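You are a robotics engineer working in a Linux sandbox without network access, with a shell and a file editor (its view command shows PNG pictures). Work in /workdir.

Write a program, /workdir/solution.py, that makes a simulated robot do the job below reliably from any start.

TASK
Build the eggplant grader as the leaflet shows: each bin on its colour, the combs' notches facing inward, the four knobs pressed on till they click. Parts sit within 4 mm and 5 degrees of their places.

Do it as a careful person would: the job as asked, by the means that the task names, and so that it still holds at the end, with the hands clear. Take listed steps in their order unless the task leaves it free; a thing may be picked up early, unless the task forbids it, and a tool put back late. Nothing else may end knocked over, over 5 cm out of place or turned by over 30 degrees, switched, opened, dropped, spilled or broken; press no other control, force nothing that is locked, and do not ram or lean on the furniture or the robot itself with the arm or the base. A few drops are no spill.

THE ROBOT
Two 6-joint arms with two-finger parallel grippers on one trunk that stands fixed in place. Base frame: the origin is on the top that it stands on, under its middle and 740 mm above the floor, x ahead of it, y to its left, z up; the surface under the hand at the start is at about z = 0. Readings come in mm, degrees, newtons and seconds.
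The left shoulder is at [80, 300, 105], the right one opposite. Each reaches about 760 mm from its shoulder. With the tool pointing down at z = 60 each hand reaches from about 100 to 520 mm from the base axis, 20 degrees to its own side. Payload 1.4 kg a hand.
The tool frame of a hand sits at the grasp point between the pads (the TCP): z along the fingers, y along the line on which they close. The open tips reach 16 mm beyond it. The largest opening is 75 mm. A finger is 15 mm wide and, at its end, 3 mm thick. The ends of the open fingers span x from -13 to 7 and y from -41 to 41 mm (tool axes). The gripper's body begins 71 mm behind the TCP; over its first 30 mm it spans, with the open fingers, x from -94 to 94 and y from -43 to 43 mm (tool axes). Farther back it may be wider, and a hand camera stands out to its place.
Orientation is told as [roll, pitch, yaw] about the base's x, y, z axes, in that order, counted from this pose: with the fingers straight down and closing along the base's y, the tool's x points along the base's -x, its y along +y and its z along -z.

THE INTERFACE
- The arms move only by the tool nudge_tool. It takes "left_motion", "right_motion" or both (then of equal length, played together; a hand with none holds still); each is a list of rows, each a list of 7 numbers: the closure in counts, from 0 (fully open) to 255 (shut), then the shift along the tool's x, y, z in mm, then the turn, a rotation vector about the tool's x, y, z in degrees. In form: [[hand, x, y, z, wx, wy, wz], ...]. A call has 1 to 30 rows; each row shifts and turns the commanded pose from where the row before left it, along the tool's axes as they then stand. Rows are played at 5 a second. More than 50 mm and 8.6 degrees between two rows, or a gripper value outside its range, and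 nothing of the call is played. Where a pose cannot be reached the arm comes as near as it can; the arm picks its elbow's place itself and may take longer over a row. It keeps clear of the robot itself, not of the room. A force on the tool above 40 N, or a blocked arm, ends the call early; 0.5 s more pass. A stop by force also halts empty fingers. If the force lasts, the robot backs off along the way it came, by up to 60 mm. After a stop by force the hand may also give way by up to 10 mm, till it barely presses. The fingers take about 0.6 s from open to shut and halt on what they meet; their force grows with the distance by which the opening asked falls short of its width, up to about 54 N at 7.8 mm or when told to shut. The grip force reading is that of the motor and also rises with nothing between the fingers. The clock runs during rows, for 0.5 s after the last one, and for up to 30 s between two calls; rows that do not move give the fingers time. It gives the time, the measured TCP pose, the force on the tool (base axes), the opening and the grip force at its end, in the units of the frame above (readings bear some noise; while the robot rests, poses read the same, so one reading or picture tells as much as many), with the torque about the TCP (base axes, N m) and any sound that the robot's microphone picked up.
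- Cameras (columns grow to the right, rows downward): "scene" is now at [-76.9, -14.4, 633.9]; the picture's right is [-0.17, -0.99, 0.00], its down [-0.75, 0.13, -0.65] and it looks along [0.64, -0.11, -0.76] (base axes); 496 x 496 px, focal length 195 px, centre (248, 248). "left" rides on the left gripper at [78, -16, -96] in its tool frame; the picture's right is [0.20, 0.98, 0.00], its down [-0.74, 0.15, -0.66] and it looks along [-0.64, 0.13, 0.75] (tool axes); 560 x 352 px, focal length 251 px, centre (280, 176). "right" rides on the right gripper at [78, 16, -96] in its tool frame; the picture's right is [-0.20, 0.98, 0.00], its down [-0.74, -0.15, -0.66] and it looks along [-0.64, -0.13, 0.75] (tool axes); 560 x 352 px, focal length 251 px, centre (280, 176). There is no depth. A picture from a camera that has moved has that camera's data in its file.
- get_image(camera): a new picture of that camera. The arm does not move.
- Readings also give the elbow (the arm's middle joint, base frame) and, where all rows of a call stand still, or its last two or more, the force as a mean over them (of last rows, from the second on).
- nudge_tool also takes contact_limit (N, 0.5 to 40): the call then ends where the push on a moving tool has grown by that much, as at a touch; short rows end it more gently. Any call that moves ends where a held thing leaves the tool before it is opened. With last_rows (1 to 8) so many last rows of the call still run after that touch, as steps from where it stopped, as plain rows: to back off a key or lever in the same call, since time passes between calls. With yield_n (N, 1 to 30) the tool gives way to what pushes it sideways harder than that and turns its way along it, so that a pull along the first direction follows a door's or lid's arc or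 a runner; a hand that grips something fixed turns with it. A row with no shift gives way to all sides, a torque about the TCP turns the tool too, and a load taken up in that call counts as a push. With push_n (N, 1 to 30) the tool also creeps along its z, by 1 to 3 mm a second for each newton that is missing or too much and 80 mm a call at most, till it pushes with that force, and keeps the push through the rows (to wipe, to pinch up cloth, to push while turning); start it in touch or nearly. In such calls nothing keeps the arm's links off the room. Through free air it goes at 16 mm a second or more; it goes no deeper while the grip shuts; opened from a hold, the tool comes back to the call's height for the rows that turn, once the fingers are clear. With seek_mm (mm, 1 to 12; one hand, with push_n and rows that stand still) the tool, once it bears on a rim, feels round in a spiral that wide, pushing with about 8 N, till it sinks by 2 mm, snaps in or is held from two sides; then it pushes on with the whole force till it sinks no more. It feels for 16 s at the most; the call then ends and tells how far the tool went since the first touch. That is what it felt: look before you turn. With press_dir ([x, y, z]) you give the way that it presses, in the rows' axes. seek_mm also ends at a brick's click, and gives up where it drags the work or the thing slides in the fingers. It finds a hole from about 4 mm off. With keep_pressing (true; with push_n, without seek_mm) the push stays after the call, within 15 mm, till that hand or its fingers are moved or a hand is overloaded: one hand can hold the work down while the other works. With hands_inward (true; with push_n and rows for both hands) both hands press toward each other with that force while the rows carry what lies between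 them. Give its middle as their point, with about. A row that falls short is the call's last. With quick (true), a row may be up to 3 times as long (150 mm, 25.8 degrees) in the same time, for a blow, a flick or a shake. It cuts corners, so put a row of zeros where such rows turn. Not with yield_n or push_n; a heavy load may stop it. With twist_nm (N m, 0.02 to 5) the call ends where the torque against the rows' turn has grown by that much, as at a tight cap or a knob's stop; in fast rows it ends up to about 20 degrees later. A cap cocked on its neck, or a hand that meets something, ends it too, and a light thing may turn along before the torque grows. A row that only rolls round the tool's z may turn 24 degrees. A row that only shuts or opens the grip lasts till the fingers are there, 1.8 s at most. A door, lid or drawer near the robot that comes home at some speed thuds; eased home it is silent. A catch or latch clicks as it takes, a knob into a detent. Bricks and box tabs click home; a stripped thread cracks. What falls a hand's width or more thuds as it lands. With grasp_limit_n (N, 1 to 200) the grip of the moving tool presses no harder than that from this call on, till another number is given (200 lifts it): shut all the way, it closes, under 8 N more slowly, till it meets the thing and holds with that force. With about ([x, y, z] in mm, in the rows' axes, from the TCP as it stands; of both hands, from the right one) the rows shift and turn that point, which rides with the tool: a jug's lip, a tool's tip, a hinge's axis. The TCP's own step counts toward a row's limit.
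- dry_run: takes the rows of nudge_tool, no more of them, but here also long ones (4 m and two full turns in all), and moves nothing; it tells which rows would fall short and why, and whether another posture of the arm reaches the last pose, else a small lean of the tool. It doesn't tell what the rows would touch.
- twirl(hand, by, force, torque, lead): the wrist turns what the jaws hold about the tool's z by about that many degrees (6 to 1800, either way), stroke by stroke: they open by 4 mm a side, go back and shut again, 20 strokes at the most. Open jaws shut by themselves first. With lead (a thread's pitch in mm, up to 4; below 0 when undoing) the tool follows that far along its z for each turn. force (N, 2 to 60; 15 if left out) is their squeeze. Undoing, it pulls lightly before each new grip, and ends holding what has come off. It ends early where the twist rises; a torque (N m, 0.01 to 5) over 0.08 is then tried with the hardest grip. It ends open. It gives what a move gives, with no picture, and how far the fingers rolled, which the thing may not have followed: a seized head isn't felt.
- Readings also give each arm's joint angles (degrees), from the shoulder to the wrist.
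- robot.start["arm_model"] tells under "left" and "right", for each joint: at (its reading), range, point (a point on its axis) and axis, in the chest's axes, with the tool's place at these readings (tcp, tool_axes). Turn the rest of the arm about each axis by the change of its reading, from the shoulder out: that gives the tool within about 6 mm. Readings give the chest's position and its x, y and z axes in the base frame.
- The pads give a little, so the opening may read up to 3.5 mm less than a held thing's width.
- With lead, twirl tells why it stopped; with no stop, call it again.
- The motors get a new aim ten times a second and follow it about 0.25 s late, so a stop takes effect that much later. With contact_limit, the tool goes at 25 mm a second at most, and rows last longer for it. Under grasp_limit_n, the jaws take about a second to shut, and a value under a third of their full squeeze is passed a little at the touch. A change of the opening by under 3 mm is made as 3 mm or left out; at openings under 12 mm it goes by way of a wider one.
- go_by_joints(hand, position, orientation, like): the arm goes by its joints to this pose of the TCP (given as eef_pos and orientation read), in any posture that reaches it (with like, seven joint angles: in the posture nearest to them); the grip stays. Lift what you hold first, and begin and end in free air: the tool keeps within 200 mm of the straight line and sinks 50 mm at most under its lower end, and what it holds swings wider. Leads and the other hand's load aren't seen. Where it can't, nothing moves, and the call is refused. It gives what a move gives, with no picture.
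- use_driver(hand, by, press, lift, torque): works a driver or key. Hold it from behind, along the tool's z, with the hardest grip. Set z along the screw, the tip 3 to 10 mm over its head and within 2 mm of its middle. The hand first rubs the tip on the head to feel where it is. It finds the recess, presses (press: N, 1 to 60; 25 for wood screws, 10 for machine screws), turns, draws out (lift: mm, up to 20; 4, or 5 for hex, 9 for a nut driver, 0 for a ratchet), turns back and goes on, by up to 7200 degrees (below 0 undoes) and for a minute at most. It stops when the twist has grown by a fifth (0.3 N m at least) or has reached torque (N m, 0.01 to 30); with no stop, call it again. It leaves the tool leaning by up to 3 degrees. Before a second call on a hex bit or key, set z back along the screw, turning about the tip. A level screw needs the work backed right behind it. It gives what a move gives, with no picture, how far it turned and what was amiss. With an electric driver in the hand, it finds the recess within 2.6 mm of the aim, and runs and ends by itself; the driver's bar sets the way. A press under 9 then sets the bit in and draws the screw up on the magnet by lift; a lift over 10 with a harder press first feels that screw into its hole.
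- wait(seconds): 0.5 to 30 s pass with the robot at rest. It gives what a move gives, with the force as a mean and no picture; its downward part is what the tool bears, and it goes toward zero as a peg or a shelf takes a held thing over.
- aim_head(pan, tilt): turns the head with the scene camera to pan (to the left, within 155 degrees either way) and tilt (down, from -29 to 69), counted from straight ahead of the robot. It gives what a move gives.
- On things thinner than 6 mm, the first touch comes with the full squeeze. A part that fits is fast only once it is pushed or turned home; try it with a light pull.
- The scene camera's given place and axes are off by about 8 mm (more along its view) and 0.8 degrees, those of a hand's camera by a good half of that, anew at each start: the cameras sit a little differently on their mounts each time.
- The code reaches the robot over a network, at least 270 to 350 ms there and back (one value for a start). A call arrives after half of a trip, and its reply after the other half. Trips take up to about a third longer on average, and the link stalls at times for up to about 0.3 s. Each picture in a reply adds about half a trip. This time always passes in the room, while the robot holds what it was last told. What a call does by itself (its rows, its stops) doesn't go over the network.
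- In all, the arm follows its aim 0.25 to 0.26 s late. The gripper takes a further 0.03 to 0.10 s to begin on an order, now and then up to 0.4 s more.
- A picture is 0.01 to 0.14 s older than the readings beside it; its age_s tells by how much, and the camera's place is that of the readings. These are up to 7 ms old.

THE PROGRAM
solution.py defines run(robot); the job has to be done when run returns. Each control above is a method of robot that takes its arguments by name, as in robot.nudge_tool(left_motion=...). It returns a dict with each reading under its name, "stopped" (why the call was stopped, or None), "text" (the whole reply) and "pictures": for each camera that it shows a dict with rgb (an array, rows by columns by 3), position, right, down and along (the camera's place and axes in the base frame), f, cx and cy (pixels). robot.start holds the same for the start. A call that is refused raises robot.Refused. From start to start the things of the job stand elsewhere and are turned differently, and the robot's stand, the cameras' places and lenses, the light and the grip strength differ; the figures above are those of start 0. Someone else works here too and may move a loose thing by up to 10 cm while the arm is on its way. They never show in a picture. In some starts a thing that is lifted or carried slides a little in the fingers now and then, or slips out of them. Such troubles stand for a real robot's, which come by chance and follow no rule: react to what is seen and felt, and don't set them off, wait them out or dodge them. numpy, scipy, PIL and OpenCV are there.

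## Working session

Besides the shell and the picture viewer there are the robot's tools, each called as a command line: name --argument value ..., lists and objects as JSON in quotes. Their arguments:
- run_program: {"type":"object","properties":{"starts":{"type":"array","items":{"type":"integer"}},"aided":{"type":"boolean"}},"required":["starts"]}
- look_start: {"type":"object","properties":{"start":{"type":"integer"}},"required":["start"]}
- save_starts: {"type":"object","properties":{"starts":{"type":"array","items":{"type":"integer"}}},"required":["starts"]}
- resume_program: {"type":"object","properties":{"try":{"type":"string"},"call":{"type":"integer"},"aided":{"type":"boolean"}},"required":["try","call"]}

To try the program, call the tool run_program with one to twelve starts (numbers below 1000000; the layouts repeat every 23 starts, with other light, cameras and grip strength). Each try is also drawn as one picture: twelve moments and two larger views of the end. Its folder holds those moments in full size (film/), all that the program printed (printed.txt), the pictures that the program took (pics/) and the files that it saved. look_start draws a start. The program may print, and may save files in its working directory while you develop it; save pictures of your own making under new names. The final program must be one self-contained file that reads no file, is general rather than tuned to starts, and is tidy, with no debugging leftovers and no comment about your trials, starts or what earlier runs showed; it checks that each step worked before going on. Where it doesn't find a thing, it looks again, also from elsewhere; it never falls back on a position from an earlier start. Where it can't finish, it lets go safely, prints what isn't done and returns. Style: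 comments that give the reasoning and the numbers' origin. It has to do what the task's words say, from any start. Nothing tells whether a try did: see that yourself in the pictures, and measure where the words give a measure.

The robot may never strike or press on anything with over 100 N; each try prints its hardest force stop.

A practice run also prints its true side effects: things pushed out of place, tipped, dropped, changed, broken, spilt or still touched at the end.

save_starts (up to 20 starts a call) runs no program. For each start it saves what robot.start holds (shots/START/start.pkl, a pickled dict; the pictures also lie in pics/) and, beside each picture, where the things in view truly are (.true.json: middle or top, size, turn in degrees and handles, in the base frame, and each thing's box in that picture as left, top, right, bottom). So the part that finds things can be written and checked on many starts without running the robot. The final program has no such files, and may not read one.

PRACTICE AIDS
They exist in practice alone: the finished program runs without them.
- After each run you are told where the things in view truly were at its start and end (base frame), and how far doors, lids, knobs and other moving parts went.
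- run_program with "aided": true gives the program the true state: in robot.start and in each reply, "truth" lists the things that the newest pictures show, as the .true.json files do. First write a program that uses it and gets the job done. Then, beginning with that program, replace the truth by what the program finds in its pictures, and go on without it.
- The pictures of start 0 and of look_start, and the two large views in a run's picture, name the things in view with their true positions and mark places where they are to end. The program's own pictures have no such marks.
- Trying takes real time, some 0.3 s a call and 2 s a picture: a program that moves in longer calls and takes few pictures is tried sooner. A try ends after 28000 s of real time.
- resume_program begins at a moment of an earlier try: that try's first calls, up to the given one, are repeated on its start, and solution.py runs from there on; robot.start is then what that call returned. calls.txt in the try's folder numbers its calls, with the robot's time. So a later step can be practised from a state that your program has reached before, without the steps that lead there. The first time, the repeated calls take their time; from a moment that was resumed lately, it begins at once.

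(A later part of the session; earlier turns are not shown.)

```bash
cd /workdir; cat dev/p00* dev/p10_kin.py dev/p20_shapes.py 2>/dev/null
```

```text
from collections import namedtuple
from contextlib import contextmanager, suppress
from functools import lru_cache, partial

import numpy as np
import cv2
from scipy.linalg import block_diag
from scipy.ndimage import gaussian_filter1d
from scipy.optimize import linear_sum_assignment
from scipy.sparse.csgraph import dijkstra
from scipy.spatial import ConvexHull
from scipy.spatial.distance import cdist
from scipy.spatial.transform import Rotation

# ---------------------------------------------------------------------------
# Poses (4 x 4 matrices, mm) and the arms' kinematics
# ---------------------------------------------------------------------------

DOWN = np.diag([-1.0, 1.0, -1.0])      # the tool's axes at orientation [0, 0, 0]
UP = np.array([0.0, 0.0, 1.0])
HANDS = ("left", "right")


def rot(axis, degrees):
    """Rotation matrix about "x", "y", "z" or a unit vector."""
    if isinstance(axis, str):
        axis = np.eye(3)["xyz".index(axis)]
    return turn(np.asarray(axis, float) * degrees)


def pose(p=(0, 0, 0), R=None):
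    T = np.eye(4)
    T[:3, 3] = p
    if R is not None:
        T[:3, :3] = R
    return T


def flat(x, y, yaw, z=0.0):
    """Pose of a thing that stands level."""
    return pose((x, y, z), rot("z", yaw))


def inv(T):
    return pose(-T[:3, :3].T @ T[:3, 3], T[:3, :3].T)


def apply(T, points):
    return np.asarray(points, float) @ T[:3, :3].T + T[:3, 3]


def shifted(T, d):
    """T moved by d along the axes of the frame that T is given in."""
    return pose(T[:3, 3] + d, T[:3, :3])


def rotvec(R):
    """Rotation vector in degrees."""
    if np.trace(R) < 2.9:
        return np.degrees(Rotation.from_matrix(R).as_rotvec())
    v = np.array([R[2, 1] - R[1, 2], R[0, 2] - R[2, 0], R[1, 0] - R[0, 1]]) / 2      # far quicker
    return np.degrees(v * (1 + v @ v / 6 + 0.075 * (v @ v) ** 2))


def turn(v):
    """Rotation matrix of a rotation vector in degrees."""
    return cv2.Rodrigues(np.radians(np.array(v, float)))[0]


def twist(v):
    """Pose from a shift (mm) and a rotation vector (degrees)."""
    return pose(v[:3], turn(v[3:6]))


def untwist(T):
    return np.r_[T[:3, 3], rotvec(T[:3, :3])]


def gap(A, B):
    """Distance (mm) and angle (degrees) between two poses."""
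    return np.linalg.norm(A[:3, 3] - B[:3, 3]), np.linalg.norm(rotvec(A[:3, :3].T @ B[:3, :3]))


def blend(A, B, s):
    """The pose a share s of the straight way from A to B."""
    R = A[:3, :3] @ turn(s * rotvec(A[:3, :3].T @ B[:3, :3]))
    return pose(A[:3, 3] + s * (B[:3, 3] - A[:3, 3]), R)


def yaw_of(T):
    return np.degrees(np.arctan2(T[1, 0], T[0, 0]))


def wrap(a, period=360.0):
    return (a + period / 2) % period - period / 2


def unit(v):
    return v / np.maximum(np.linalg.norm(v, axis=-1, keepdims=True), 1e-12)


def tool_pose(p, yaw=0.0, lean=0.0, roll=0.0):
    """Tool at p whose fingers lean forward by lean, forward being the direction yaw."""
    return pose(p, rot("z", yaw) @ rot("y", -lean) @ rot("x", roll) @ DOWN)


# Link lengths and ranges from robot.start["arm_model"].  Joint angles are kept as the right arm
# reads them; the left arm reads joints 1, 5 and 6 mirrored.
ARM_AXIS = {"left": np.array([60.0, 300.0, 0.0]), "right": np.array([60.0, -300.0, 0.0])}
SHOULDER = (20.0, 105.0)               # out from the arm's upright axis, and height
UPPER_ARM = 264.0
FOREARM = np.hypot(245.0, 60.0)
FOREARM_KINK = np.degrees(np.arctan2(60.0, 245.0))
WRIST_DROP = 74.0                      # joint 4 to where joints 5 and 6 cross
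WRIST_TO_TCP = np.array([44.0, 0.0, 166.3])
Q_LOW = np.array([-140.0, -88.0, 2.0, -88.0, 2.0, -118.0])
Q_HIGH = np.array([140.0, 118.0, 175.0, 88.0, 178.0, 118.0])


def read_joints(reading, hand):
    q = np.array(reading[hand + "_joint angles"], float)[[0, 1, 3, 4, 5, 6]]
    if hand == "left":
        q = q * [-1, 1, 1, 1, -1, -1] + [0, 0, 0, 0, 180, 0]
    return q


def _turns(axis, degrees):
    """Rotation matrices about a coordinate axis (0, 1, 2) for an array of angles."""
    a = np.radians(np.asarray(degrees, float))
    R = np.zeros(a.shape + (3, 3))
    i, j = (axis + 1) % 3, (axis + 2) % 3
    R[..., axis, axis] = 1
    R[..., i, i] = R[..., j, j] = np.cos(a)
    R[..., j, i] = np.sin(a)
    R[..., i, j] = -np.sin(a)
    return R


def chain(hand, q):
    """Tool pose, a point on each joint's axis and each axis, for joint angles (..., 6)."""
    q = np.asarray(q, float)
    R1 = _turns(2, q[..., 0])
    R2 = R1 @ _turns(1, q[..., 1])
    R3 = R2 @ _turns(1, q[..., 2] - 90)
    R4 = R3 @ _turns(1, q[..., 3] - 90)
    R5 = R4 @ _turns(0, 90 - q[..., 4])
    R6 = R5 @ _turns(2, -q[..., 5]) @ DOWN
    foot = ARM_AXIS[hand] + 0 * R1[..., 0]
    shoulder = foot + R1 @ np.array([SHOULDER[0], 0, SHOULDER[1]])
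    elbow = shoulder + R2[..., 2] * UPPER_ARM
    wrist = elbow + R3 @ np.array([245.0, 0, 60.0])
    cross = wrist - R4[..., 2] * WRIST_DROP
    T = np.zeros(q.shape[:-1] + (4, 4))
    T[..., :3, :3] = R6
    T[..., :3, 3] = cross + R6 @ WRIST_TO_TCP
    T[..., 3, 3] = 1
    points = np.stack([foot, shoulder, elbow, wrist, cross, cross], -2)
    axes = np.stack([R1[..., 2], R1[..., 1], R1[..., 1], R1[..., 1], -R4[..., 0], -R5[..., 2]], -2)
    return T, points, axes


def fk(hand, q):
    return chain(hand, q)[0]


def ik(hand, T):
    """Joint angles (elbow up) for tool poses (..., 4, 4); NaN where the arm is too short."""
    R = T[..., :3, :3]
    cross = T[..., :3, 3] - R @ WRIST_TO_TCP - ARM_AXIS[hand]
    q1 = np.degrees(np.arctan2(cross[..., 1], cross[..., 0]))
    M = _turns(2, -q1) @ R @ DOWN      # = Ry(pitch) Rx(90 - q5) Rz(-q6)
    q5 = 90 + np.degrees(np.arcsin(np.clip(M[..., 1, 2], -1, 1)))
    pitch = np.arctan2(M[..., 0, 2], M[..., 2, 2])
    q6 = -np.degrees(np.arctan2(M[..., 1, 0], M[..., 1, 1]))
    out = np.hypot(cross[..., 0], cross[..., 1]) + WRIST_DROP * np.sin(pitch) - SHOULDER[0]
    up = cross[..., 2] + WRIST_DROP * np.cos(pitch) - SHOULDER[1]
    span = np.hypot(out, up)
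    with np.errstate(invalid="ignore"):
        bend = np.arccos((span ** 2 - UPPER_ARM ** 2 - FOREARM ** 2) / (2 * UPPER_ARM * FOREARM))
    q2 = np.degrees(np.arctan2(out, up)
                    - np.arctan2(FOREARM * np.sin(bend), UPPER_ARM + FOREARM * np.cos(bend)))
    q3 = np.degrees(bend) + FOREARM_KINK
    q4 = 180 + np.degrees(pitch) - q2 - q3
    return np.stack([q1, q2, q3, q4, q5, q6], -1)


def joint_room(q):
    """Degrees left to the nearest joint stop, or to a stretched elbow; -99 if out of reach."""
    low = np.maximum(Q_LOW, [-140, -50, FOREARM_KINK + 14, -88, 20, -118])
    high = np.minimum(Q_HIGH, [140, 100, 165, 88, 160, 118])
    return np.nan_to_num(np.minimum(q - low, high - q).min(-1), nan=-99.0)


def read_pose(reading, hand):
    R = Rotation.from_euler("xyz", reading[hand + "_orientation"], degrees=True).as_matrix()
    return pose(reading[hand + "_eef_pos"], R @ DOWN)


# ---------------------------------------------------------------------------
# Shapes: convex solids that hide and collide, and edges to find in pictures
# ---------------------------------------------------------------------------

MAX_PLANES = 12
PAINTS = ("table", "wood", "yellow", "orange", "red", "blue", "green", "white", "black",
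          "steel", "brown", "robot")
PAINT = {name: i for i, name in enumerate(PAINTS)}


def hull_planes(corners):
    """Outward planes (n, d; n.x + d <= 0 inside) of a convex solid."""
    planes = ConvexHull(corners).equations
    same = np.abs(planes[:, None] - planes[None]).max(-1) < 1e-5
    return planes[~np.tril(same, -1).any(1)]


def box_corners(x, y, z):
    return np.array([(a, b, c) for a in x for b in y for c in z], float)


def ring(centre, radius, count=10):
    """Points of a level circle."""
    a = np.arange(count) * 2 * np.pi / count
    return np.asarray(centre, float) + radius * np.c_[np.cos(a), np.sin(a), 0 * a]


BALL_CORNERS = np.concatenate([ring((0, 0, np.sin(a)), np.cos(a)) for a in np.radians([-70, -35, 0, 35, 70])])


def dotted(points, spacing):
    """Points along a polyline, no farther apart than spacing."""
    points = np.asarray(points, float)
    pieces = [np.linspace(a, b, int(np.linalg.norm(b - a) / spacing) + 1, endpoint=False)
              for a, b in zip(points, points[1:])]
    return np.concatenate(pieces + [points[-1:]])


class Shape:
    """A rigid part in its own axes."""

    def __init__(self):
        self.corners = []
        self.planes = np.zeros((0, MAX_PLANES, 4))
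        self.paints = []
        self.low, self.high = np.full(3, np.inf), np.full(3, -np.inf)
        self.edges = []          # (from, to)
        self.rounds = []         # cylinders, whose outline depends on the view: (from, to, radius)
        self.marks = []          # what to search for: (paint, heights above, point on it, point beside it)

    def solid(self, corners, paint):
        corners = np.asarray(corners, float)
        planes = hull_planes(corners)
        self.corners.append(corners)
        self.planes = np.concatenate([self.planes, planes[None, np.arange(MAX_PLANES) % len(planes)]])
        self.paints.append(PAINT[paint])
        self.low, self.high = np.minimum(self.low, corners.min(0)), np.maximum(self.high, corners.max(0))

    def line(self, points, closed=False):
        points = np.asarray(points, float)
        for i in range(len(points) - (not closed)):
            self.edges.append((points[i], points[(i + 1) % len(points)]))

    def rectangle(self, x, y, z):
        self.line([(x[0], y[0], z), (x[1], y[0], z), (x[1], y[1], z), (x[0], y[1], z)], closed=True)

    def uprights(self, x, y, z):
        for a in x:
            for b in y:
                self.line([(a, b, z[0]), (a, b, z[1])])

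    def box(self, x, y, z, paint):
        self.solid(box_corners(x, y, z), paint)

    def block(self, x, y, z, paint):
        """A box with its upper and upright edges."""
        self.box(x, y, z, paint)
        self.rectangle(x, y, z[1])
        self.uprights(x, y, z)

    def post(self, x, y, z, radius, paint):
        """Upright cylinder."""
        self.solid(np.r_[ring((x, y, z[0]), radius), ring((x, y, z[1]), radius)], paint)
        self.rounds.append((np.array([x, y, z[0]], float), np.array([x, y, z[1]], float), radius))

    def mark(self, x, y, heights, paint, margin, count):
        """Mark a rectangle that is long in y by pairs of points, margin inside and outside its sides."""
        inset = min(margin, (x[1] - x[0]) / 2)
        for side in (0, 1):
            out = 2 * side - 1
            for b in np.linspace(y[0], y[1], 2 * count + 1)[1::2]:
                self.marks.append((paint, heights, (x[side] - out * inset, b, 0), (x[side] + out * margin, b, 0)))
            for a in np.linspace(x[0] + inset, x[1] - inset, count // 2 + 2)[1:-1]:
                self.marks.append((paint, heights, (a, y[side] - out * margin, 0), (a, y[side] + out * margin, 0)))

    def hull(self):
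        return box_corners(*zip(self.low, self.high))

    def outline(self, eye):
        """All edges as seen from eye (in the shape's axes), as an array (n, 2, 3)."""
        edges = list(self.edges)
        for a, b, radius in self.rounds:
            axis = unit(b - a)
            to_eye = eye - a - axis * np.dot(eye - a, axis)
            c = min(radius / max(np.linalg.norm(to_eye), 1e-6), 1.0)
            to_eye = unit(to_eye)
            for side in (-1, 1):
                off = radius * (c * to_eye + side * np.sqrt(1 - c * c) * np.cross(axis, to_eye))
                edges.append((a + off, b + off))
        return np.array(edges).reshape(-1, 2, 3)

    def distance(self, points, enough):
        """How far points are from the shape at least; beyond enough, just from its bounding box."""
        far = np.linalg.norm(np.maximum(np.maximum(self.low - points, points - self.high), 0), axis=-1)
        near = far < enough
        if near.any():
            planes = self.planes.reshape(-1, 4).astype(np.float32)
            heights = points[near].astype(np.float32) @ planes[:, :3].T + planes[:, 3]
            exact = heights.reshape(len(heights), -1, MAX_PLANES).max(2).min(1)
            far[near] = np.where(far[near] > 0, np.maximum(far[near], exact), exact)
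        return far


def cast(bodies, rays):
    """First hit of rays from the origin on bodies [(shape, pose)].

    Gives the ray parameter, the paint, the face's normal and the body's number (-1: none).
    """
    depth = np.full(len(rays), np.inf)
    paint = np.zeros(len(rays), int)
    normal = np.zeros((len(rays), 3))
    owner = np.full(len(rays), -1)
    directions = unit(rays)

    def aimed_at(corners, among):
        towards = unit(corners.mean(0))
        cone = (unit(corners) @ towards).min()
        return among[directions[among] @ towards >= cone] if cone > 0 else among

    for number, (shape, T) in enumerate(bodies):
        around = aimed_at(apply(T, shape.hull()), np.arange(len(rays)))
        for corners, planes, colour in zip(shape.corners, shape.planes, shape.paints) if len(around) else ():
            near = aimed_at(apply(T, corners), around)
            if not len(near):
                continue
            n = planes[:, :3] @ T[:3, :3].T
            slope = n @ rays[near].T
            t = (n @ T[:3, 3] - planes[:, 3])[:, None] / np.where(np.abs(slope) < 1e-9, 1e-9, slope)
            entries = np.where(slope < 0, t, -np.inf)
            enter = entries.max(0)
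            hit = (enter < np.where(slope >= 0, t, np.inf).min(0)) & (enter > 0) & (enter < depth[near])
            rows = near[hit]
            depth[rows], paint[rows], owner[rows] = enter[hit], colour, number
            normal[rows] = n[entries[:, hit].argmax(0)]
    return depth, paint, normal, owner


def behind_balls(points, balls):
    """Which points are hidden from the origin by balls (rows of x, y, z, radius)."""
    reach = np.linalg.norm(points, axis=1, keepdims=True)
    along = np.clip(points / reach @ balls[:, :3].T, 0, reach)
    apart = (balls[:, :3] ** 2).sum(1) - 2 * along * (points / reach @ balls[:, :3].T) + along ** 2
    return (apart < balls[:, 3] ** 2).any(1)
```

```bash
cd /workdir; cat dev/p25_parts.py
```

```text
# ---------------------------------------------------------------------------
# The robot's body and the parts.  Sizes in mm, measured in close pictures.
# ---------------------------------------------------------------------------

FULL_OPENING = 75.0
TIP = 16.0                   # the fingers end this far beyond the TCP


@lru_cache(maxsize=200)
def gripper_shape(opening):
    """Two fins, straight on the camera's side (+x), and the body."""
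    shape = Shape()
    for side in (-1, 1):
        def at(x, out, z):
            return np.array([x, side * (opening / 2 + out), z])

        tip_in, tip_out, tip_back = at(6.1, -0.3, 14.5), at(6.1, 2.6, 14.5), at(-5.4, -0.3, 14.5)
        knee_in, knee_out, knee_back = at(6.2, 1.25, -12.2), at(6.2, 7.3, -12.2), at(-32.2, 1.25, -12.2)
        root_in, root_out, root_back = at(6.4, 3.45, -50), at(6.4, 22.8, -50), at(-94, 3.45, -50)
        shape.solid([tip_in, tip_out, tip_back, knee_in, knee_out, knee_back], "robot")
        shape.solid([knee_in, knee_out, knee_back, root_in, root_out, root_back, at(-94, 3, -42)], "robot")
        shape.box((-94, 7), (root_in[1], root_out[1] + side), (-75, -50), "robot")
        shape.line([root_in, knee_in, tip_in, tip_out, knee_out, 0.1 * knee_out + 0.9 * root_out])
        shape.line([tip_in, tip_back, knee_back])
    shape.box((-94, 12), (-45, 45), (-100, -60), "robot")
    return shape


@lru_cache(maxsize=200)
def hand_balls(hand, opening):
    """Balls (x, y, z, radius; tool axes) that cover the hand.  Points on the fingers come last."""
    side = 1 if hand == "right" else -1
    balls = [(88, 16 * side, -108, 27), (55, 12 * side, -112, 14), (30, 9 * side, -112, 14),
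             (5, 6 * side, -112, 14), (-44, 0, -112, 36), (-44, 0, -148, 36), (-84, 0, -102, 22)]
    balls += [(x, y, -75, 26) for x in (-76, -44, -12) for y in (-24, 24)]
    balls += [(x, k * (opening / 2 + out), -60, 15) for x, out in ((-5, 12), (-40, 8), (-80, 2)) for k in (-1, 1)]
    # The fin's edges as (x, outward from the pad, z): closely dotted where it goes between parts
    lower = [(7, 7.5, -12), (6.5, 2.8, TIP), (-6, 2, TIP), (-32, 3, -12), (-15, 6, -12)]
    inner = [(7, 1, -12), (6.5, 0, TIP), (-6, 0, TIP), (-32, 1, -12)]
    upper = [(7, 12, -22), (7, 23, -50), (-40, 13, -42), (-94, 6, -40), (-60, 4, -28), (-40, 3, -18)]
    fin = np.r_[dotted(lower, 5), dotted(inner, 6), dotted(upper, 14)]
    for k in (-1, 1):
        balls += [(x, k * (opening / 2 + out), z, 0) for x, out, z in fin]
    return np.array(balls, float)


LINK_BALLS = 18              # how many balls link_balls gives; the first 7 reach up to the elbow


def link_balls(points, axes):
    """Balls (..., n, 4) that cover an arm's links, from the foot outward, given its chain."""
    foot, shoulder, elbow, wrist, cross = np.moveaxis(points, -2, 0)[:5]
    bulge = np.cross(unit(wrist - elbow), axes[..., 2, :])      # the forearm is cranked to this side
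    motor = -axes[..., 4, :]           # the motor of joint 5 stands out along its axis
    balls = [(foot + 35 * UP, 48), (foot + 100 * UP, 52)]
    balls += [(shoulder + s * (elbow - shoulder), r) for s, r in ((0.2, 38), (0.4, 36), (0.6, 38), (0.8, 44), (1, 52))]
    balls += [(elbow + s * (wrist - elbow) + h * bulge, r) for s, h, r in
              ((0.08, 45, 54), (0.25, 48, 50), (0.4, 38, 38), (0.55, 28, 36), (0.7, 19, 36), (0.85, 10, 40), (1, 0, 44))]
    balls += [((cross + wrist) / 2, 38), (cross, 38), (cross + 68 * motor, 42), ((cross + wrist) / 2 + 50 * motor, 38)]
    return np.stack([np.concatenate([p, np.full_like(p[..., :1], r)], -1) for p, r in balls], -2)


def stand_shape():
    """The head's pole, which leans back, and the plates that the arms stand on."""
    shape = Shape()
    shape.box((-35, 65), (-50, 50), (0, 30), "robot")
    shape.solid(np.r_[box_corners((-20, 45), (-32, 32), [30]), box_corners((-200, -130), (-32, 32), [450])], "robot")
    for x, y, _ in ARM_AXIS.values():
        shape.box((x - 40, x + 40), (y - 104, y + 104), (0, 10), "robot")
    return shape


# The base's own axes: x from the yellow end to the blue end, y away from the labels.
# Every part has about 1.5 mm of play in its place.
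BOARD = 12.0                 # top of the board
RAIL_TOP = 32.0
CELLS = {"yellow": -91.05, "orange": -30.35, "red": 30.35, "blue": 91.05}
SLOT = 139.2                 # x of each comb's middle


def base_shape():
    shape = Shape()
    shape.block((-163, 163), (-114, 114), (0, BOARD), "wood")
    shape.rectangle((-163, 163), (-114, 114), 0)
    shape.mark((-163, 163), (-114, 114), (6,), "wood", 7, 4)
    for colour, x in CELLS.items():
        for half, y in ((24.1, (-68.3, 68.3)), (27.1, (-110.1, -86.1))):
            shape.box((x - half, x + half), y, (BOARD, BOARD + 0.2), colour)
            shape.rectangle((x - half, x + half), y, BOARD + 0.2)
        shape.mark((x - 24, x + 24), (-110, 68), (BOARD,), colour, 9, 2)
    for x in (-60.7, 0, 60.7):
        shape.box((x - 0.9, x + 0.9), (-77, 77), (BOARD, BOARD + 5), "wood")
    for side in (-1, 1):
        shape.box((-120.5, 120.5), (side * 77, side * 81.5), (BOARD, BOARD + 5), "wood")
        x = side * SLOT
        for k in (-1, 1):
            shape.block((x + k * 9.5, x + k * 15.2), (-80, 80), (BOARD, RAIL_TOP), "wood")
            shape.block((x - 11.4, x + 11.4), (k * 105.5, k * 112), (BOARD, RAIL_TOP), "wood")
    return shape


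BIN_HEIGHT = 40.0
BIN_RIM = (27.8, 75.3)       # half sizes at the rim and at the foot
BIN_FOOT = (25.5, 72.5)


def bin_shape(colour):
    shape = Shape()
    levels = [(*BIN_RIM, BIN_HEIGHT), (*BIN_FOOT, 0)]
    shape.box((-BIN_FOOT[0], BIN_FOOT[0]), (-BIN_FOOT[1], BIN_FOOT[1]), (0, 2), colour)
    for side in (-1, 1):
        walls = [(inward, end) for inward in (0, 2) for end in (-1, 1)]
        shape.solid([(side * (x - t), k * (y - 2), z) for x, y, z in levels for t, k in walls], colour)
        shape.solid([(k * (x - 2), side * (y - t), z) for x, y, z in levels for t, k in walls], colour)
        for x, y, z in levels:         # the corners are rounded
            shape.line([(side * x, 6 - y, z), (side * x, y - 6, z)])
            shape.line([(6 - x, side * y, z), (x - 6, side * y, z)])
    shape.mark((-27, 27), (-74, 74), (4, 20, 36), colour, 7, 4)
    return shape


# A comb's own axes: y along it, x to the side on which its pockets are open.
COMB_TOP = {"green": 105.2, "white": 80.6}
POCKETS = {"green": (-46.1, -15.4, 15.4, 46.1), "white": (-76.0, -25.2, 25.2, 76.0)}
POCKET_DEPTH = 12.4
POCKET_BACK = -4.75
PIN = 94.4                   # y of the pins, and of the keeper bar's holes
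PIN_LENGTH = 23.0


def comb_shape(colour):
    shape = Shape()
    top, floor = COMB_TOP[colour], COMB_TOP[colour] - POCKET_DEPTH
    shape.box((-8, 8), (-104, 104), (0, floor), colour)
    shape.box((-8, POCKET_BACK), (-104, 104), (floor, top), colour)
    shape.line([(8, -104, top), (-8, -104, top), (-8, 104, top), (8, 104, top)])
    shape.uprights((-8, 8), (-104, 104), (0, top))
    shape.rectangle((-8, 8), (-104, 104), 0)
    cuts = [-104] + [y + k * 6.5 for y in POCKETS[colour] for k in (-1, 1)] + [104]
    for a, b in zip(cuts[::2], cuts[1::2]):
        shape.box((POCKET_BACK, 8), (a, b), (floor, top), colour)
        shape.line([(8, a, top), (8, b, top)])
    for a, b in zip(cuts[1::2], cuts[2::2]):
        shape.line([(8, a, top), (POCKET_BACK, a, top), (POCKET_BACK, b, top), (8, b, top),
                    (8, b, floor), (8, a, floor)], closed=True)
    for y in (-PIN, PIN):
        shape.post(0, y, (top, top + PIN_LENGTH), 2.7, "steel")
    # The white comb's sides can be as grey as the table; only its top stands out.
    shape.mark((-8, 8), (-104, 104), (top - 2,) if colour == "white" else (top - 40, top - 3), colour, 6, 4)
    if colour == "green":
        shape.marks += [(colour, (12, top - 3), (0, k * 96, 0), (0, k * 112, 0)) for k in (-1, 1, -1, 1)]
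    return shape


HOLDER_FLOOR = 8.0


def holder_shape():
    shape = Shape()
    shape.block((-50, 50), (-90, 90), (0, HOLDER_FLOOR), "brown")
    for side in (-1, 1):
        for x in ((-46, -36.5), (-17.5, 17.5), (36.5, 46)):
            shape.box(x, (side * 62, side * 76), (HOLDER_FLOOR, 22), "brown")
    shape.mark((-50, 50), (-90, 90), (HOLDER_FLOOR,), "black", 6, 2)
    return shape


ROD_HALF = 143.0             # a rod lies along its own y
ROD_RADIUS = 5.0
RACK_SLOTS = (-46.2, -15.4, 15.4, 46.2)
RACK_HEIGHT = 18.0           # of the rods' axes


def rod_shape():
    shape = Shape()
    ends = [ring((0, 0, y), ROD_RADIUS)[:, [0, 2, 1]] for y in (-ROD_HALF, ROD_HALF)]
    shape.solid(np.concatenate(ends), "steel")
    shape.rounds.append((np.array([0, -ROD_HALF, 0]), np.array([0, ROD_HALF, 0]), ROD_RADIUS))
    for end in ends:
        shape.line(end, closed=True)
    shape.mark((-5, 5), (-ROD_HALF, ROD_HALF), (0,), "steel", 7, 4)
    return shape


def rack_shape():
    shape = Shape()
    shape.box((-12, 12), (-80, 80), (0, 4), "brown")
    cuts = [-60] + [x + k * 6.5 for x in RACK_SLOTS for k in (-1, 1)] + [60]
    for y in ((-94, -80), (80, 94)):
        shape.box((-60, 60), y, (0, RACK_HEIGHT - ROD_RADIUS), "brown")
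        for x in zip(cuts[::2], cuts[1::2]):
            shape.box(x, y, (RACK_HEIGHT - ROD_RADIUS, 23), "brown")
    return shape


KEEPER_HEIGHT = 13.8


def keeper_shape():
    shape = Shape()
    shape.block((-8, 8), (-104, 104), (0, KEEPER_HEIGHT), "black")
    shape.rectangle((-8, 8), (-104, 104), 0)
    for y in (-PIN, PIN):              # a hole looks like a darker disc
        shape.solid(np.r_[ring((0, y, KEEPER_HEIGHT), 3.55), ring((0, y, KEEPER_HEIGHT + 0.1), 3.55)], "robot")
        shape.line(ring((0, y, KEEPER_HEIGHT), 3.55), closed=True)
    shape.mark((-8, 8), (-104, 104), (4, 11), "black", 6, 4)
    return shape


KNOB_RADIUS = 9.35
KNOB_HEIGHT = 18.0
KNOB_SHOULDER = 15.8         # where its chamfer begins


def knob_shape():
    shape = Shape()
    shape.post(0, 0, (0, KNOB_SHOULDER), KNOB_RADIUS, "red")
    shape.solid(np.r_[ring((0, 0, KNOB_SHOULDER), KNOB_RADIUS), ring((0, 0, KNOB_HEIGHT), 7)], "red")
    for z in (0, KNOB_SHOULDER):
        shape.line(ring((0, 0, z), 1.02 * KNOB_RADIUS, 12), closed=True)
    shape.marks = [("red", (5, 13), 3 * p, 16 * p) for p in ring((0, 0, 0), 1, 8)]
    return shape


def leaflet_shape():
    """A sheet of 420 x 300 on a wedge of 60 degrees; the origin is the middle of its lower edge."""
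    def at(y, up):
        return np.array([0.5 * up, y, 0.866 * up])

    shape = Shape()
    shape.solid([p for y in (-210, 210) for p in (at(y, 0), at(y, 300), (150, y, 0))], "white")
    shape.line([at(-210, 120), at(-210, 0), at(210, 0), at(210, 120)])
    pairs = [(at(y, 12), (-12, y, 0)) for y in np.linspace(-190, 190, 6)]
    pairs += [(at(k * 196, up), at(k * 224, up)) for up in (12, 25) for k in (-1, 1)]
    # Its eight drawings tell it from the foot of a wall.
    pairs += [(at(y, up + 55), at(y, up)) for y in (-152, -50, 50, 152) for up in (55, 183)]
    shape.marks = [("white", (0,), *pair) for pair in pairs]
    return shape
```

```bash
cd /workdir; cat dev/p30_vision.py
```

```text
# ---------------------------------------------------------------------------
# Pictures: colours, edges, and fitting shapes to them
# ---------------------------------------------------------------------------

# A colour is told by log(R/G) and log(B/G) against the grey of the room.  Light and shade change
# how far out it lies there, but hardly its direction.
# paint: (direction in degrees, its spread, least and greatest distance from grey)
HUES = {"wood": (-60, 11, 0.22, 0.75), "yellow": (-82, 8, 0.65, 9), "orange": (-51, 9, 0.68, 9),
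        "red": (-8, 15, 0.45, 9), "blue": (130, 22, 0.3, 9), "green": (-146, 20, 0.3, 9),
        "brown": (-50, 25, 0.1, 0.6)}
GREY_REACH = 0.2             # greys lie within this distance of the room's grey
POINT_NOISE = 0.5            # pixels: scatter of a point on an edge
EDGE_NOISE = 0.2             # pixels: error that all points of an edge share
UNSEEN_MARK = 0.2            # a hidden mark scores more than one that is seen to be missing


def ramp(x, low, high):
    return np.clip((x - low) / (high - low), 0.0, 1.0)


class Picture:
    """A picture with its camera."""

    def __init__(self, data):
        self.rgb = np.asarray(data["rgb"], np.float32)
        self.height, self.width = self.rgb.shape[:2]
        self.f = data["f"]
        self.centre = np.array([data["cx"], data["cy"]]) - 0.5      # pixel middles are at halves
        axes = np.array([data["right"], data["down"], data["along"]]).T
        self.camera = pose(data["position"], Rotation.from_matrix(axes).as_matrix())
        pixels = self.rgb[::3, ::3].reshape(-1, 3)
        level = pixels.max(1)
        greys = pixels[(np.ptp(pixels, axis=1) < 0.22 * level) & (level > 70) & (level < 235)]
        grey = np.median(greys if len(greys) > 200 else pixels, axis=0)
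        self.balance = grey[1] / grey
        self.grey = grey[1]

    def project(self, points):
        """Pixels of points given in the camera's axes."""
        return self.centre + self.f * points[..., :2] / np.maximum(points[..., 2:], 1e-3)

    def rays(self, pixels):
        pixels = np.asarray(pixels, float)
        return np.concatenate([(pixels - self.centre) / self.f, np.ones_like(pixels[..., :1])], -1)

    def silhouette(self, corners):
        """Polygon that a convex solid covers; corners behind the camera are drawn in front of it."""
        pixels = self.project(np.maximum(corners, [-np.inf, -np.inf, 8]))
        return cv2.convexHull(np.round(pixels).astype(np.int32))

    def inside(self, pixels, border=2):
        return ((pixels >= border) & (pixels <= [self.width - 1 - border, self.height - 1 - border])).all(-1)

    def colours(self, pixels):
        flat_pixels = pixels.reshape(len(pixels), -1, 2).astype(np.float32)
        values = cv2.remap(self.rgb, flat_pixels[..., 0], flat_pixels[..., 1], cv2.INTER_CUBIC,
                           borderMode=cv2.BORDER_REPLICATE)
        return np.maximum(values, 0).reshape(pixels.shape[:-1] + (3,))

    def like(self, paint, colours=None):
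        """How well colours (default: all pixels) fit a paint, from 0 to 1."""
        c = (self.rgb if colours is None else colours) * self.balance + 4.0
        a, b = np.log(c[..., 0] / c[..., 1]), np.log(c[..., 2] / c[..., 1])
        strength = np.hypot(a, b)
        if paint in HUES:
            hue, spread, least, most = HUES[paint]
            off = wrap(np.degrees(np.arctan2(b, a)) - hue) / spread
            return (np.exp(-0.5 * off ** 4) * ramp(strength, 0.7 * least, 1.1 * least)
                    * ramp(strength, 1.3 * most, 0.95 * most))
        fit = ramp(strength, 1.7 * GREY_REACH, 0.8 * GREY_REACH)
        light = c[..., 1] / self.grey
        if paint in ("black", "robot"):
            return fit * ramp(light, 0.95, 0.65)
        return fit * ramp(light, 0.25, 0.45)

    def standing_out(self, paint):
        """A map that is higher by about 1 on that paint than on the table beside it."""
        if paint in HUES:
            return self.like(paint)
        # Things are lighter or darker than the table by a factor of e ** 0.4 or more.
        light = np.log(self.rgb.mean(2) + 8) / 0.4
        colourful = np.max([self.like(hue) for hue in HUES if hue != "brown"], 0)
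        return (-light if paint == "black" else light) - 1.5 * colourful


class Outline:
    """The points on the edges of bodies that a camera should see."""

    SPACING = 5.0                # pixels between points along an edge

    def __init__(self, picture, bodies, wanted, balls):
        """bodies: [(shape, pose in the camera)]; wanted: their numbers; balls: what else hides."""
        self.picture = picture
        self._sample(bodies, wanted)
        self._keep(~behind_balls(self.points, balls))
        self._drop_hidden(bodies)
        _, edge, counts = np.unique(self.body * 1000 + self.edge, return_inverse=True, return_counts=True)
        self.fellows = counts[edge]
        # Shading shifts all points of an edge alike, so a long edge is worth less than their sum.
        self.variance = POINT_NOISE ** 2 + self.fellows * EDGE_NOISE ** 2

    def _keep(self, rows):
        for name in ("body", "edge", "local", "points", "pixels", "across"):
            setattr(self, name, getattr(self, name)[rows])

    def _sample(self, bodies, wanted):
        pic, columns = self.picture, []
        for number in wanted:
            shape, T = bodies[number]
            edges = shape.outline(inv(T)[:3, 3])
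            ends = apply(T, edges)
            # Steps that look equally long from where each edge is nearest
            nearest = np.maximum(ends[..., 2].min(1), 0.5 * ends[..., 2].mean(1)).clip(40)
            length = np.linalg.norm(ends[:, 1] - ends[:, 0], axis=1) * pic.f / nearest
            on_screen = np.linalg.norm(np.diff(pic.project(ends), axis=1)[:, 0], axis=1)
            counts = np.maximum(np.minimum(length, on_screen) / self.SPACING, 1).astype(int)
            edge = np.repeat(np.arange(len(edges)), counts)
            share = (np.arange(len(edge)) - np.repeat(np.cumsum(counts) - counts, counts) + 0.5) / counts[edge]
            step = edges[edge, 1] - edges[edge, 0]
            local = edges[edge, 0] + share[:, None] * step
            columns.append((np.full(len(edge), number), edge, local, apply(T, local),
                            apply(T, local + 0.1 * unit(step))))
        self.body, self.edge, self.local, self.points, ahead = map(np.concatenate, zip(*columns))
        self.pixels = pic.project(self.points)
        along = unit(pic.project(ahead) - self.pixels)
        self.across = np.c_[-along[:, 1], along[:, 0]]
        self._keep((self.points[:, 2] > 20) & pic.inside(self.pixels, 4))

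    def _drop_hidden(self, bodies):
        """Keep points in plain view where the paint, the face or the depth changes across the edge."""
        n = len(self.pixels)
        offsets = np.array([0.0, -1.2, 1.2, -4.0, 4.0])
        rays = self.picture.rays(self.pixels + offsets[:, None, None] * self.across)
        depth, paint, normal, owner = (v.reshape((5, n) + v.shape[1:]) for v in cast(bodies, rays.reshape(-1, 3)))
        z = self.points[:, 2]
        in_view = depth[0] > z - 1.5 - 0.004 * z
        # Something else in front and close by may lie a little off where it is believed to be.
        in_view &= ~((owner[1:] != self.body) & (depth[1:] < z - 15)).any(0)
        with np.errstate(invalid="ignore"):
            changes = ((paint[1] != paint[2]) | ((normal[1] * normal[2]).sum(1) < 0.85)
                       | (np.abs(depth[1] - depth[2]) > 25))
        rows = in_view & changes & ((owner[1] == self.body) | (owner[2] == self.body))
        self.sides = paint[1:3, rows]
        self._keep(rows)

    def offsets(self, poses):
        """How far across its edge each point has moved with the bodies at these poses (pixels)."""
        T = np.asarray(poses)[self.body]
        points = np.einsum("nij,nj->ni", T[:, :3, :3], self.local) + T[:, :3, 3]
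        return ((self.picture.project(points) - self.pixels) * self.across).sum(1)

    def information(self, rows, frame):
        """What those points tell about a common shift (mm) and turn (degrees) in frame's axes."""
        p, across = self.points[rows], self.across[rows]
        slope = np.c_[across, -(across * p[:, :2]).sum(1) / p[:, 2]] * self.picture.f / p[:, 2:]
        slope = slope @ frame[:3, :3]
        J = np.c_[slope, np.radians(np.cross(apply(inv(frame), p), slope))]
        return J.T @ (J / self.variance[rows, None])


class Matches(Outline):
    """Those points, each with the picture's edges that it may be."""

    CHOICES = 3

    def search(self, reach):
        """Find the steps in colour across each point, and rate them by the colours on both sides."""
        pic, n = self.picture, len(self.pixels)
        self.found = np.zeros((n, self.CHOICES))
        self.quality = np.zeros((n, self.CHOICES))
        if n == 0:
            return
        s = np.arange(-reach - 4, reach + 4.01, 0.5)
        along = np.c_[self.across[:, 1], -self.across[:, 0]]
        grid = (self.pixels[:, None, None] + s[None, :, None, None] * self.across[:, None, None]
                + np.array([-1.6, -0.8, 0, 0.8, 1.6])[None, None, :, None] * along[:, None, None])
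        profile = pic.colours(grid).mean(2)
        slope = np.linalg.norm(gaussian_filter1d(profile, 1.5, axis=1, order=1), axis=2) * 2
        smooth = gaussian_filter1d(profile, 1.2, axis=1)
        side = [np.roll(smooth, 4, 1), np.roll(smooth, -4, 1)]        # 2 px before and beyond
        fits = np.ones((2, 2) + slope.shape)                          # [paint's side, colour's side]
        for k in range(2):
            for number in np.unique(self.sides[k]):
                rows = self.sides[k] == number
                for j in range(2):
                    fits[k, j, rows] = pic.like(PAINTS[number], side[j][rows])
        # What is believed to be table may be any other thing in the room.
        floor = np.where(self.sides == PAINT["table"], 0.3, 0.05)[..., None]
        rating = np.maximum(fits[0, 0], floor[0]) * np.maximum(fits[1, 1], floor[1])
        vivid = np.isin(self.sides, [PAINT[p] for p in HUES if p != "brown"])
        differ = self.sides[0] != self.sides[1]
        for k in range(2):
            rows = differ & vivid[k]
            rating[rows] *= 1 - 0.9 * fits[k, 1 - k, rows]
        dark = np.isin(self.sides, [PAINT["black"], PAINT["robot"]])
        rising = np.sign(side[1].sum(2) - side[0].sum(2))
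        rating[rising * (dark[0].astype(int) - dark[1])[:, None] < 0] *= 0.1
        contrast = slope / (smooth.mean(2) + 40)
        rating *= ramp(contrast, 0.012, 0.1)
        left, right = np.roll(slope, 1, 1), np.roll(slope, -1, 1)
        peak = (slope > left) & (slope >= right) & (np.abs(s) <= reach) & pic.inside(grid[:, :, 2])
        place = s + 0.25 * (right - left) / np.maximum(2 * slope - left - right, 1e-6)
        rating = np.where(peak, rating, 0)
        best = np.argsort(-rating, axis=1)[:, :self.CHOICES]
        self.quality = np.take_along_axis(rating, best, 1)
        self.found = np.take_along_axis(np.where(peak, place, 0), best, 1)

    def assign(self, offsets, blur):
        """The likeliest offset of each point, and how sure it is that it has found its edge."""
        odds = self.quality * np.exp(-0.5 * ((self.found - offsets[:, None]) / blur[:, None]) ** 2)
        total = odds.sum(1)
        return (odds * self.found).sum(1) / np.maximum(total, 1e-12), total / (total + 0.08)


class Fit:
    """Parameters w, of unit spread about 0 beforehand, that lay bodies on the edges in a picture.

    place(w) gives the poses of all shapes in the camera; wanted are the numbers of those that count.
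    Each point first takes any edge within blur pixels, or its own uncertainty; then ever nearer ones.
    """

    FINAL_BLUR = 0.8

    def __init__(self, picture, shapes, wanted, balls, place, w, blur):
        size = len(w)
        for count in range(4):
            matches = Matches(picture, list(zip(shapes, place(w))), wanted, balls)
            J = jacobian(lambda v: matches.offsets(place(v)), w)
            leeway = 1 + 2.5 * np.linalg.norm(J, axis=1)
            blur = min(blur, leeway.max(initial=1))
            fine = blur < 1.5
            matches.search(int(2 * blur) + 2)
            for _ in range(4):
                now = matches.offsets(place(w))
                aim, sure = matches.assign(now, np.minimum(blur, leeway))
                weight = sure / np.maximum(matches.variance, (0.6 * np.minimum(blur, leeway)) ** 2)
                H = J.T @ (J * weight[:, None]) + np.eye(size)
                w = w + np.linalg.solve(H, J.T @ (weight * (aim - now)) - w)
                blur = max(0.75 * blur, self.FINAL_BLUR)
            if fine and count:
                break
        self.w, self.cov, self.matches = w, np.linalg.inv(H), matches
        self.sure = matches.assign(matches.offsets(place(w)), np.ones(len(J)))[1]

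    def support(self, bodies):
        """How many points of these bodies were in view, and what share of their edges was found.

        Short edges count nearly as much as long ones: only they show a slide along the long ones.
        """
        rows = np.isin(self.matches.body, bodies)
        weight = self.matches.fellows[rows] ** -0.6
        return int(rows.sum()), float(weight @ self.sure[rows] / max(weight.sum(), 1e-9))


def jacobian(function, x, step=1e-3):
    y = function(x)
    return np.array([(function(x + step * e) - y) / step for e in np.eye(len(x))]).T.reshape(len(y), len(x))


def search(picture, camera, marks, hidden, area, grain, period):
    """The likeliest level poses (score, x, y, yaw) of a thing with these marks, best first.

    The picture is laid on level planes at the marks' heights.  Where all heights of a mark show its
    paint, there is the thing's footprint, from whichever side it is seen.  hidden(paint, height)
    masks pixels that tell nothing; area is ((x from, to), (y from, to)); period is that of its yaw.
    """
    points = np.array([mark[2:] for mark in marks], float)[..., :2]
    radius = np.linalg.norm(points, axis=2).max()
    pad = int(radius / grain) + 2
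    xs, ys = (np.arange(a - pad * grain, b + (pad + 1) * grain, grain) for a, b in area)
    plane = np.stack(np.meshgrid(xs, ys, 0.0, indexing="ij"), -1)[:, :, 0]
    standing_out = lru_cache(picture.standing_out)

    @lru_cache
    def footprint(paint, heights):
        values = np.where(hidden(paint, min(heights)), np.nan, standing_out(paint)).astype(np.float32)
        layers = []
        for z in heights:
            seen = apply(inv(camera), plane + z * UP)
            pixels = np.where(seen[..., 2:] > 30, picture.project(seen), -9).astype(np.float32)
            layers.append(cv2.remap(values, pixels[..., 0], pixels[..., 1], cv2.INTER_LINEAR, borderValue=np.nan))
        return np.fmin.reduce(layers)

    maps = [[footprint(paint, tuple(round(p[2] + z) for z in heights)) for p in pair] for paint, heights, *pair in marks]
    size = len(xs) - 2 * pad, len(ys) - 2 * pad
    best, best_yaw = np.full(size, -1.0, np.float32), np.zeros(size)
    for yaw in np.linspace(0, period, int(np.radians(period) * radius / (1.4 * grain)) + 1, endpoint=False):
        steps = np.round(points @ rot("z", yaw)[:2, :2].T / grain).astype(int) + pad
        score = np.zeros(size, np.float32)
        for layers, pair in zip(maps, steps):
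            on, beside = (layer[i:i + size[0], j:j + size[1]] for layer, (i, j) in zip(layers, pair))
            contrast = np.clip(on - beside, -0.3, 1)
            score += np.where(np.isnan(contrast), UNSEEN_MARK, contrast)
        best_yaw[score > best] = yaw
        best = np.maximum(best, score)
    best /= len(marks)
    peaks = []
    for _ in range(5):
        i, j = np.unravel_index(best.argmax(), size)
        peaks.append((float(best[i, j]), xs[i + pad], ys[j + pad], best_yaw[i, j]))
        cv2.circle(best, (int(j), int(i)), int(14 / grain), -1.0, -1)
    return peaks


def best_guess(picture, marks, place, size, random):
    """Parameters w, of unit spread, for which the pose place(w) lays marks on their paint.

    Coarser than a Fit but not misled by the wrong edges: it draws ever closer around the best draws.
    """
    points = np.array([[point + np.mean(heights) * UP for point in pair] for _, heights, *pair in marks])
    paints = np.array([mark[0] for mark in marks])
    maps = {paint: cv2.GaussianBlur(picture.standing_out(paint).astype(np.float32), (0, 0), 2) for paint in set(paints)}

    def pixels(w):
        return picture.project(apply(place(w), points)).ravel()

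    mean, width = np.zeros(size), 1.3 * np.eye(size)
    for _ in range(5):
        steps = random.normal(size=(1500, size)) @ width.T
        at = (pixels(mean) + steps @ jacobian(pixels, mean).T).reshape(len(steps), -1, 2, 2).astype(np.float32)
        score = -0.05 * ((mean + steps) ** 2).sum(1)
        for paint, values in maps.items():
            on, beside = (cv2.remap(values, *np.moveaxis(at[:, paints == paint, k], -1, 0), cv2.INTER_LINEAR,
                                    borderValue=np.nan) for k in (0, 1))
            score += np.nan_to_num(np.clip(on - beside, -0.3, 1), nan=UNSEEN_MARK).sum(1)
        best = steps[np.argsort(-score)[:40]]
        mean, width = mean + best.mean(0), np.linalg.cholesky(np.cov(best.T) + 1e-3 * np.eye(size))
    return mean
```

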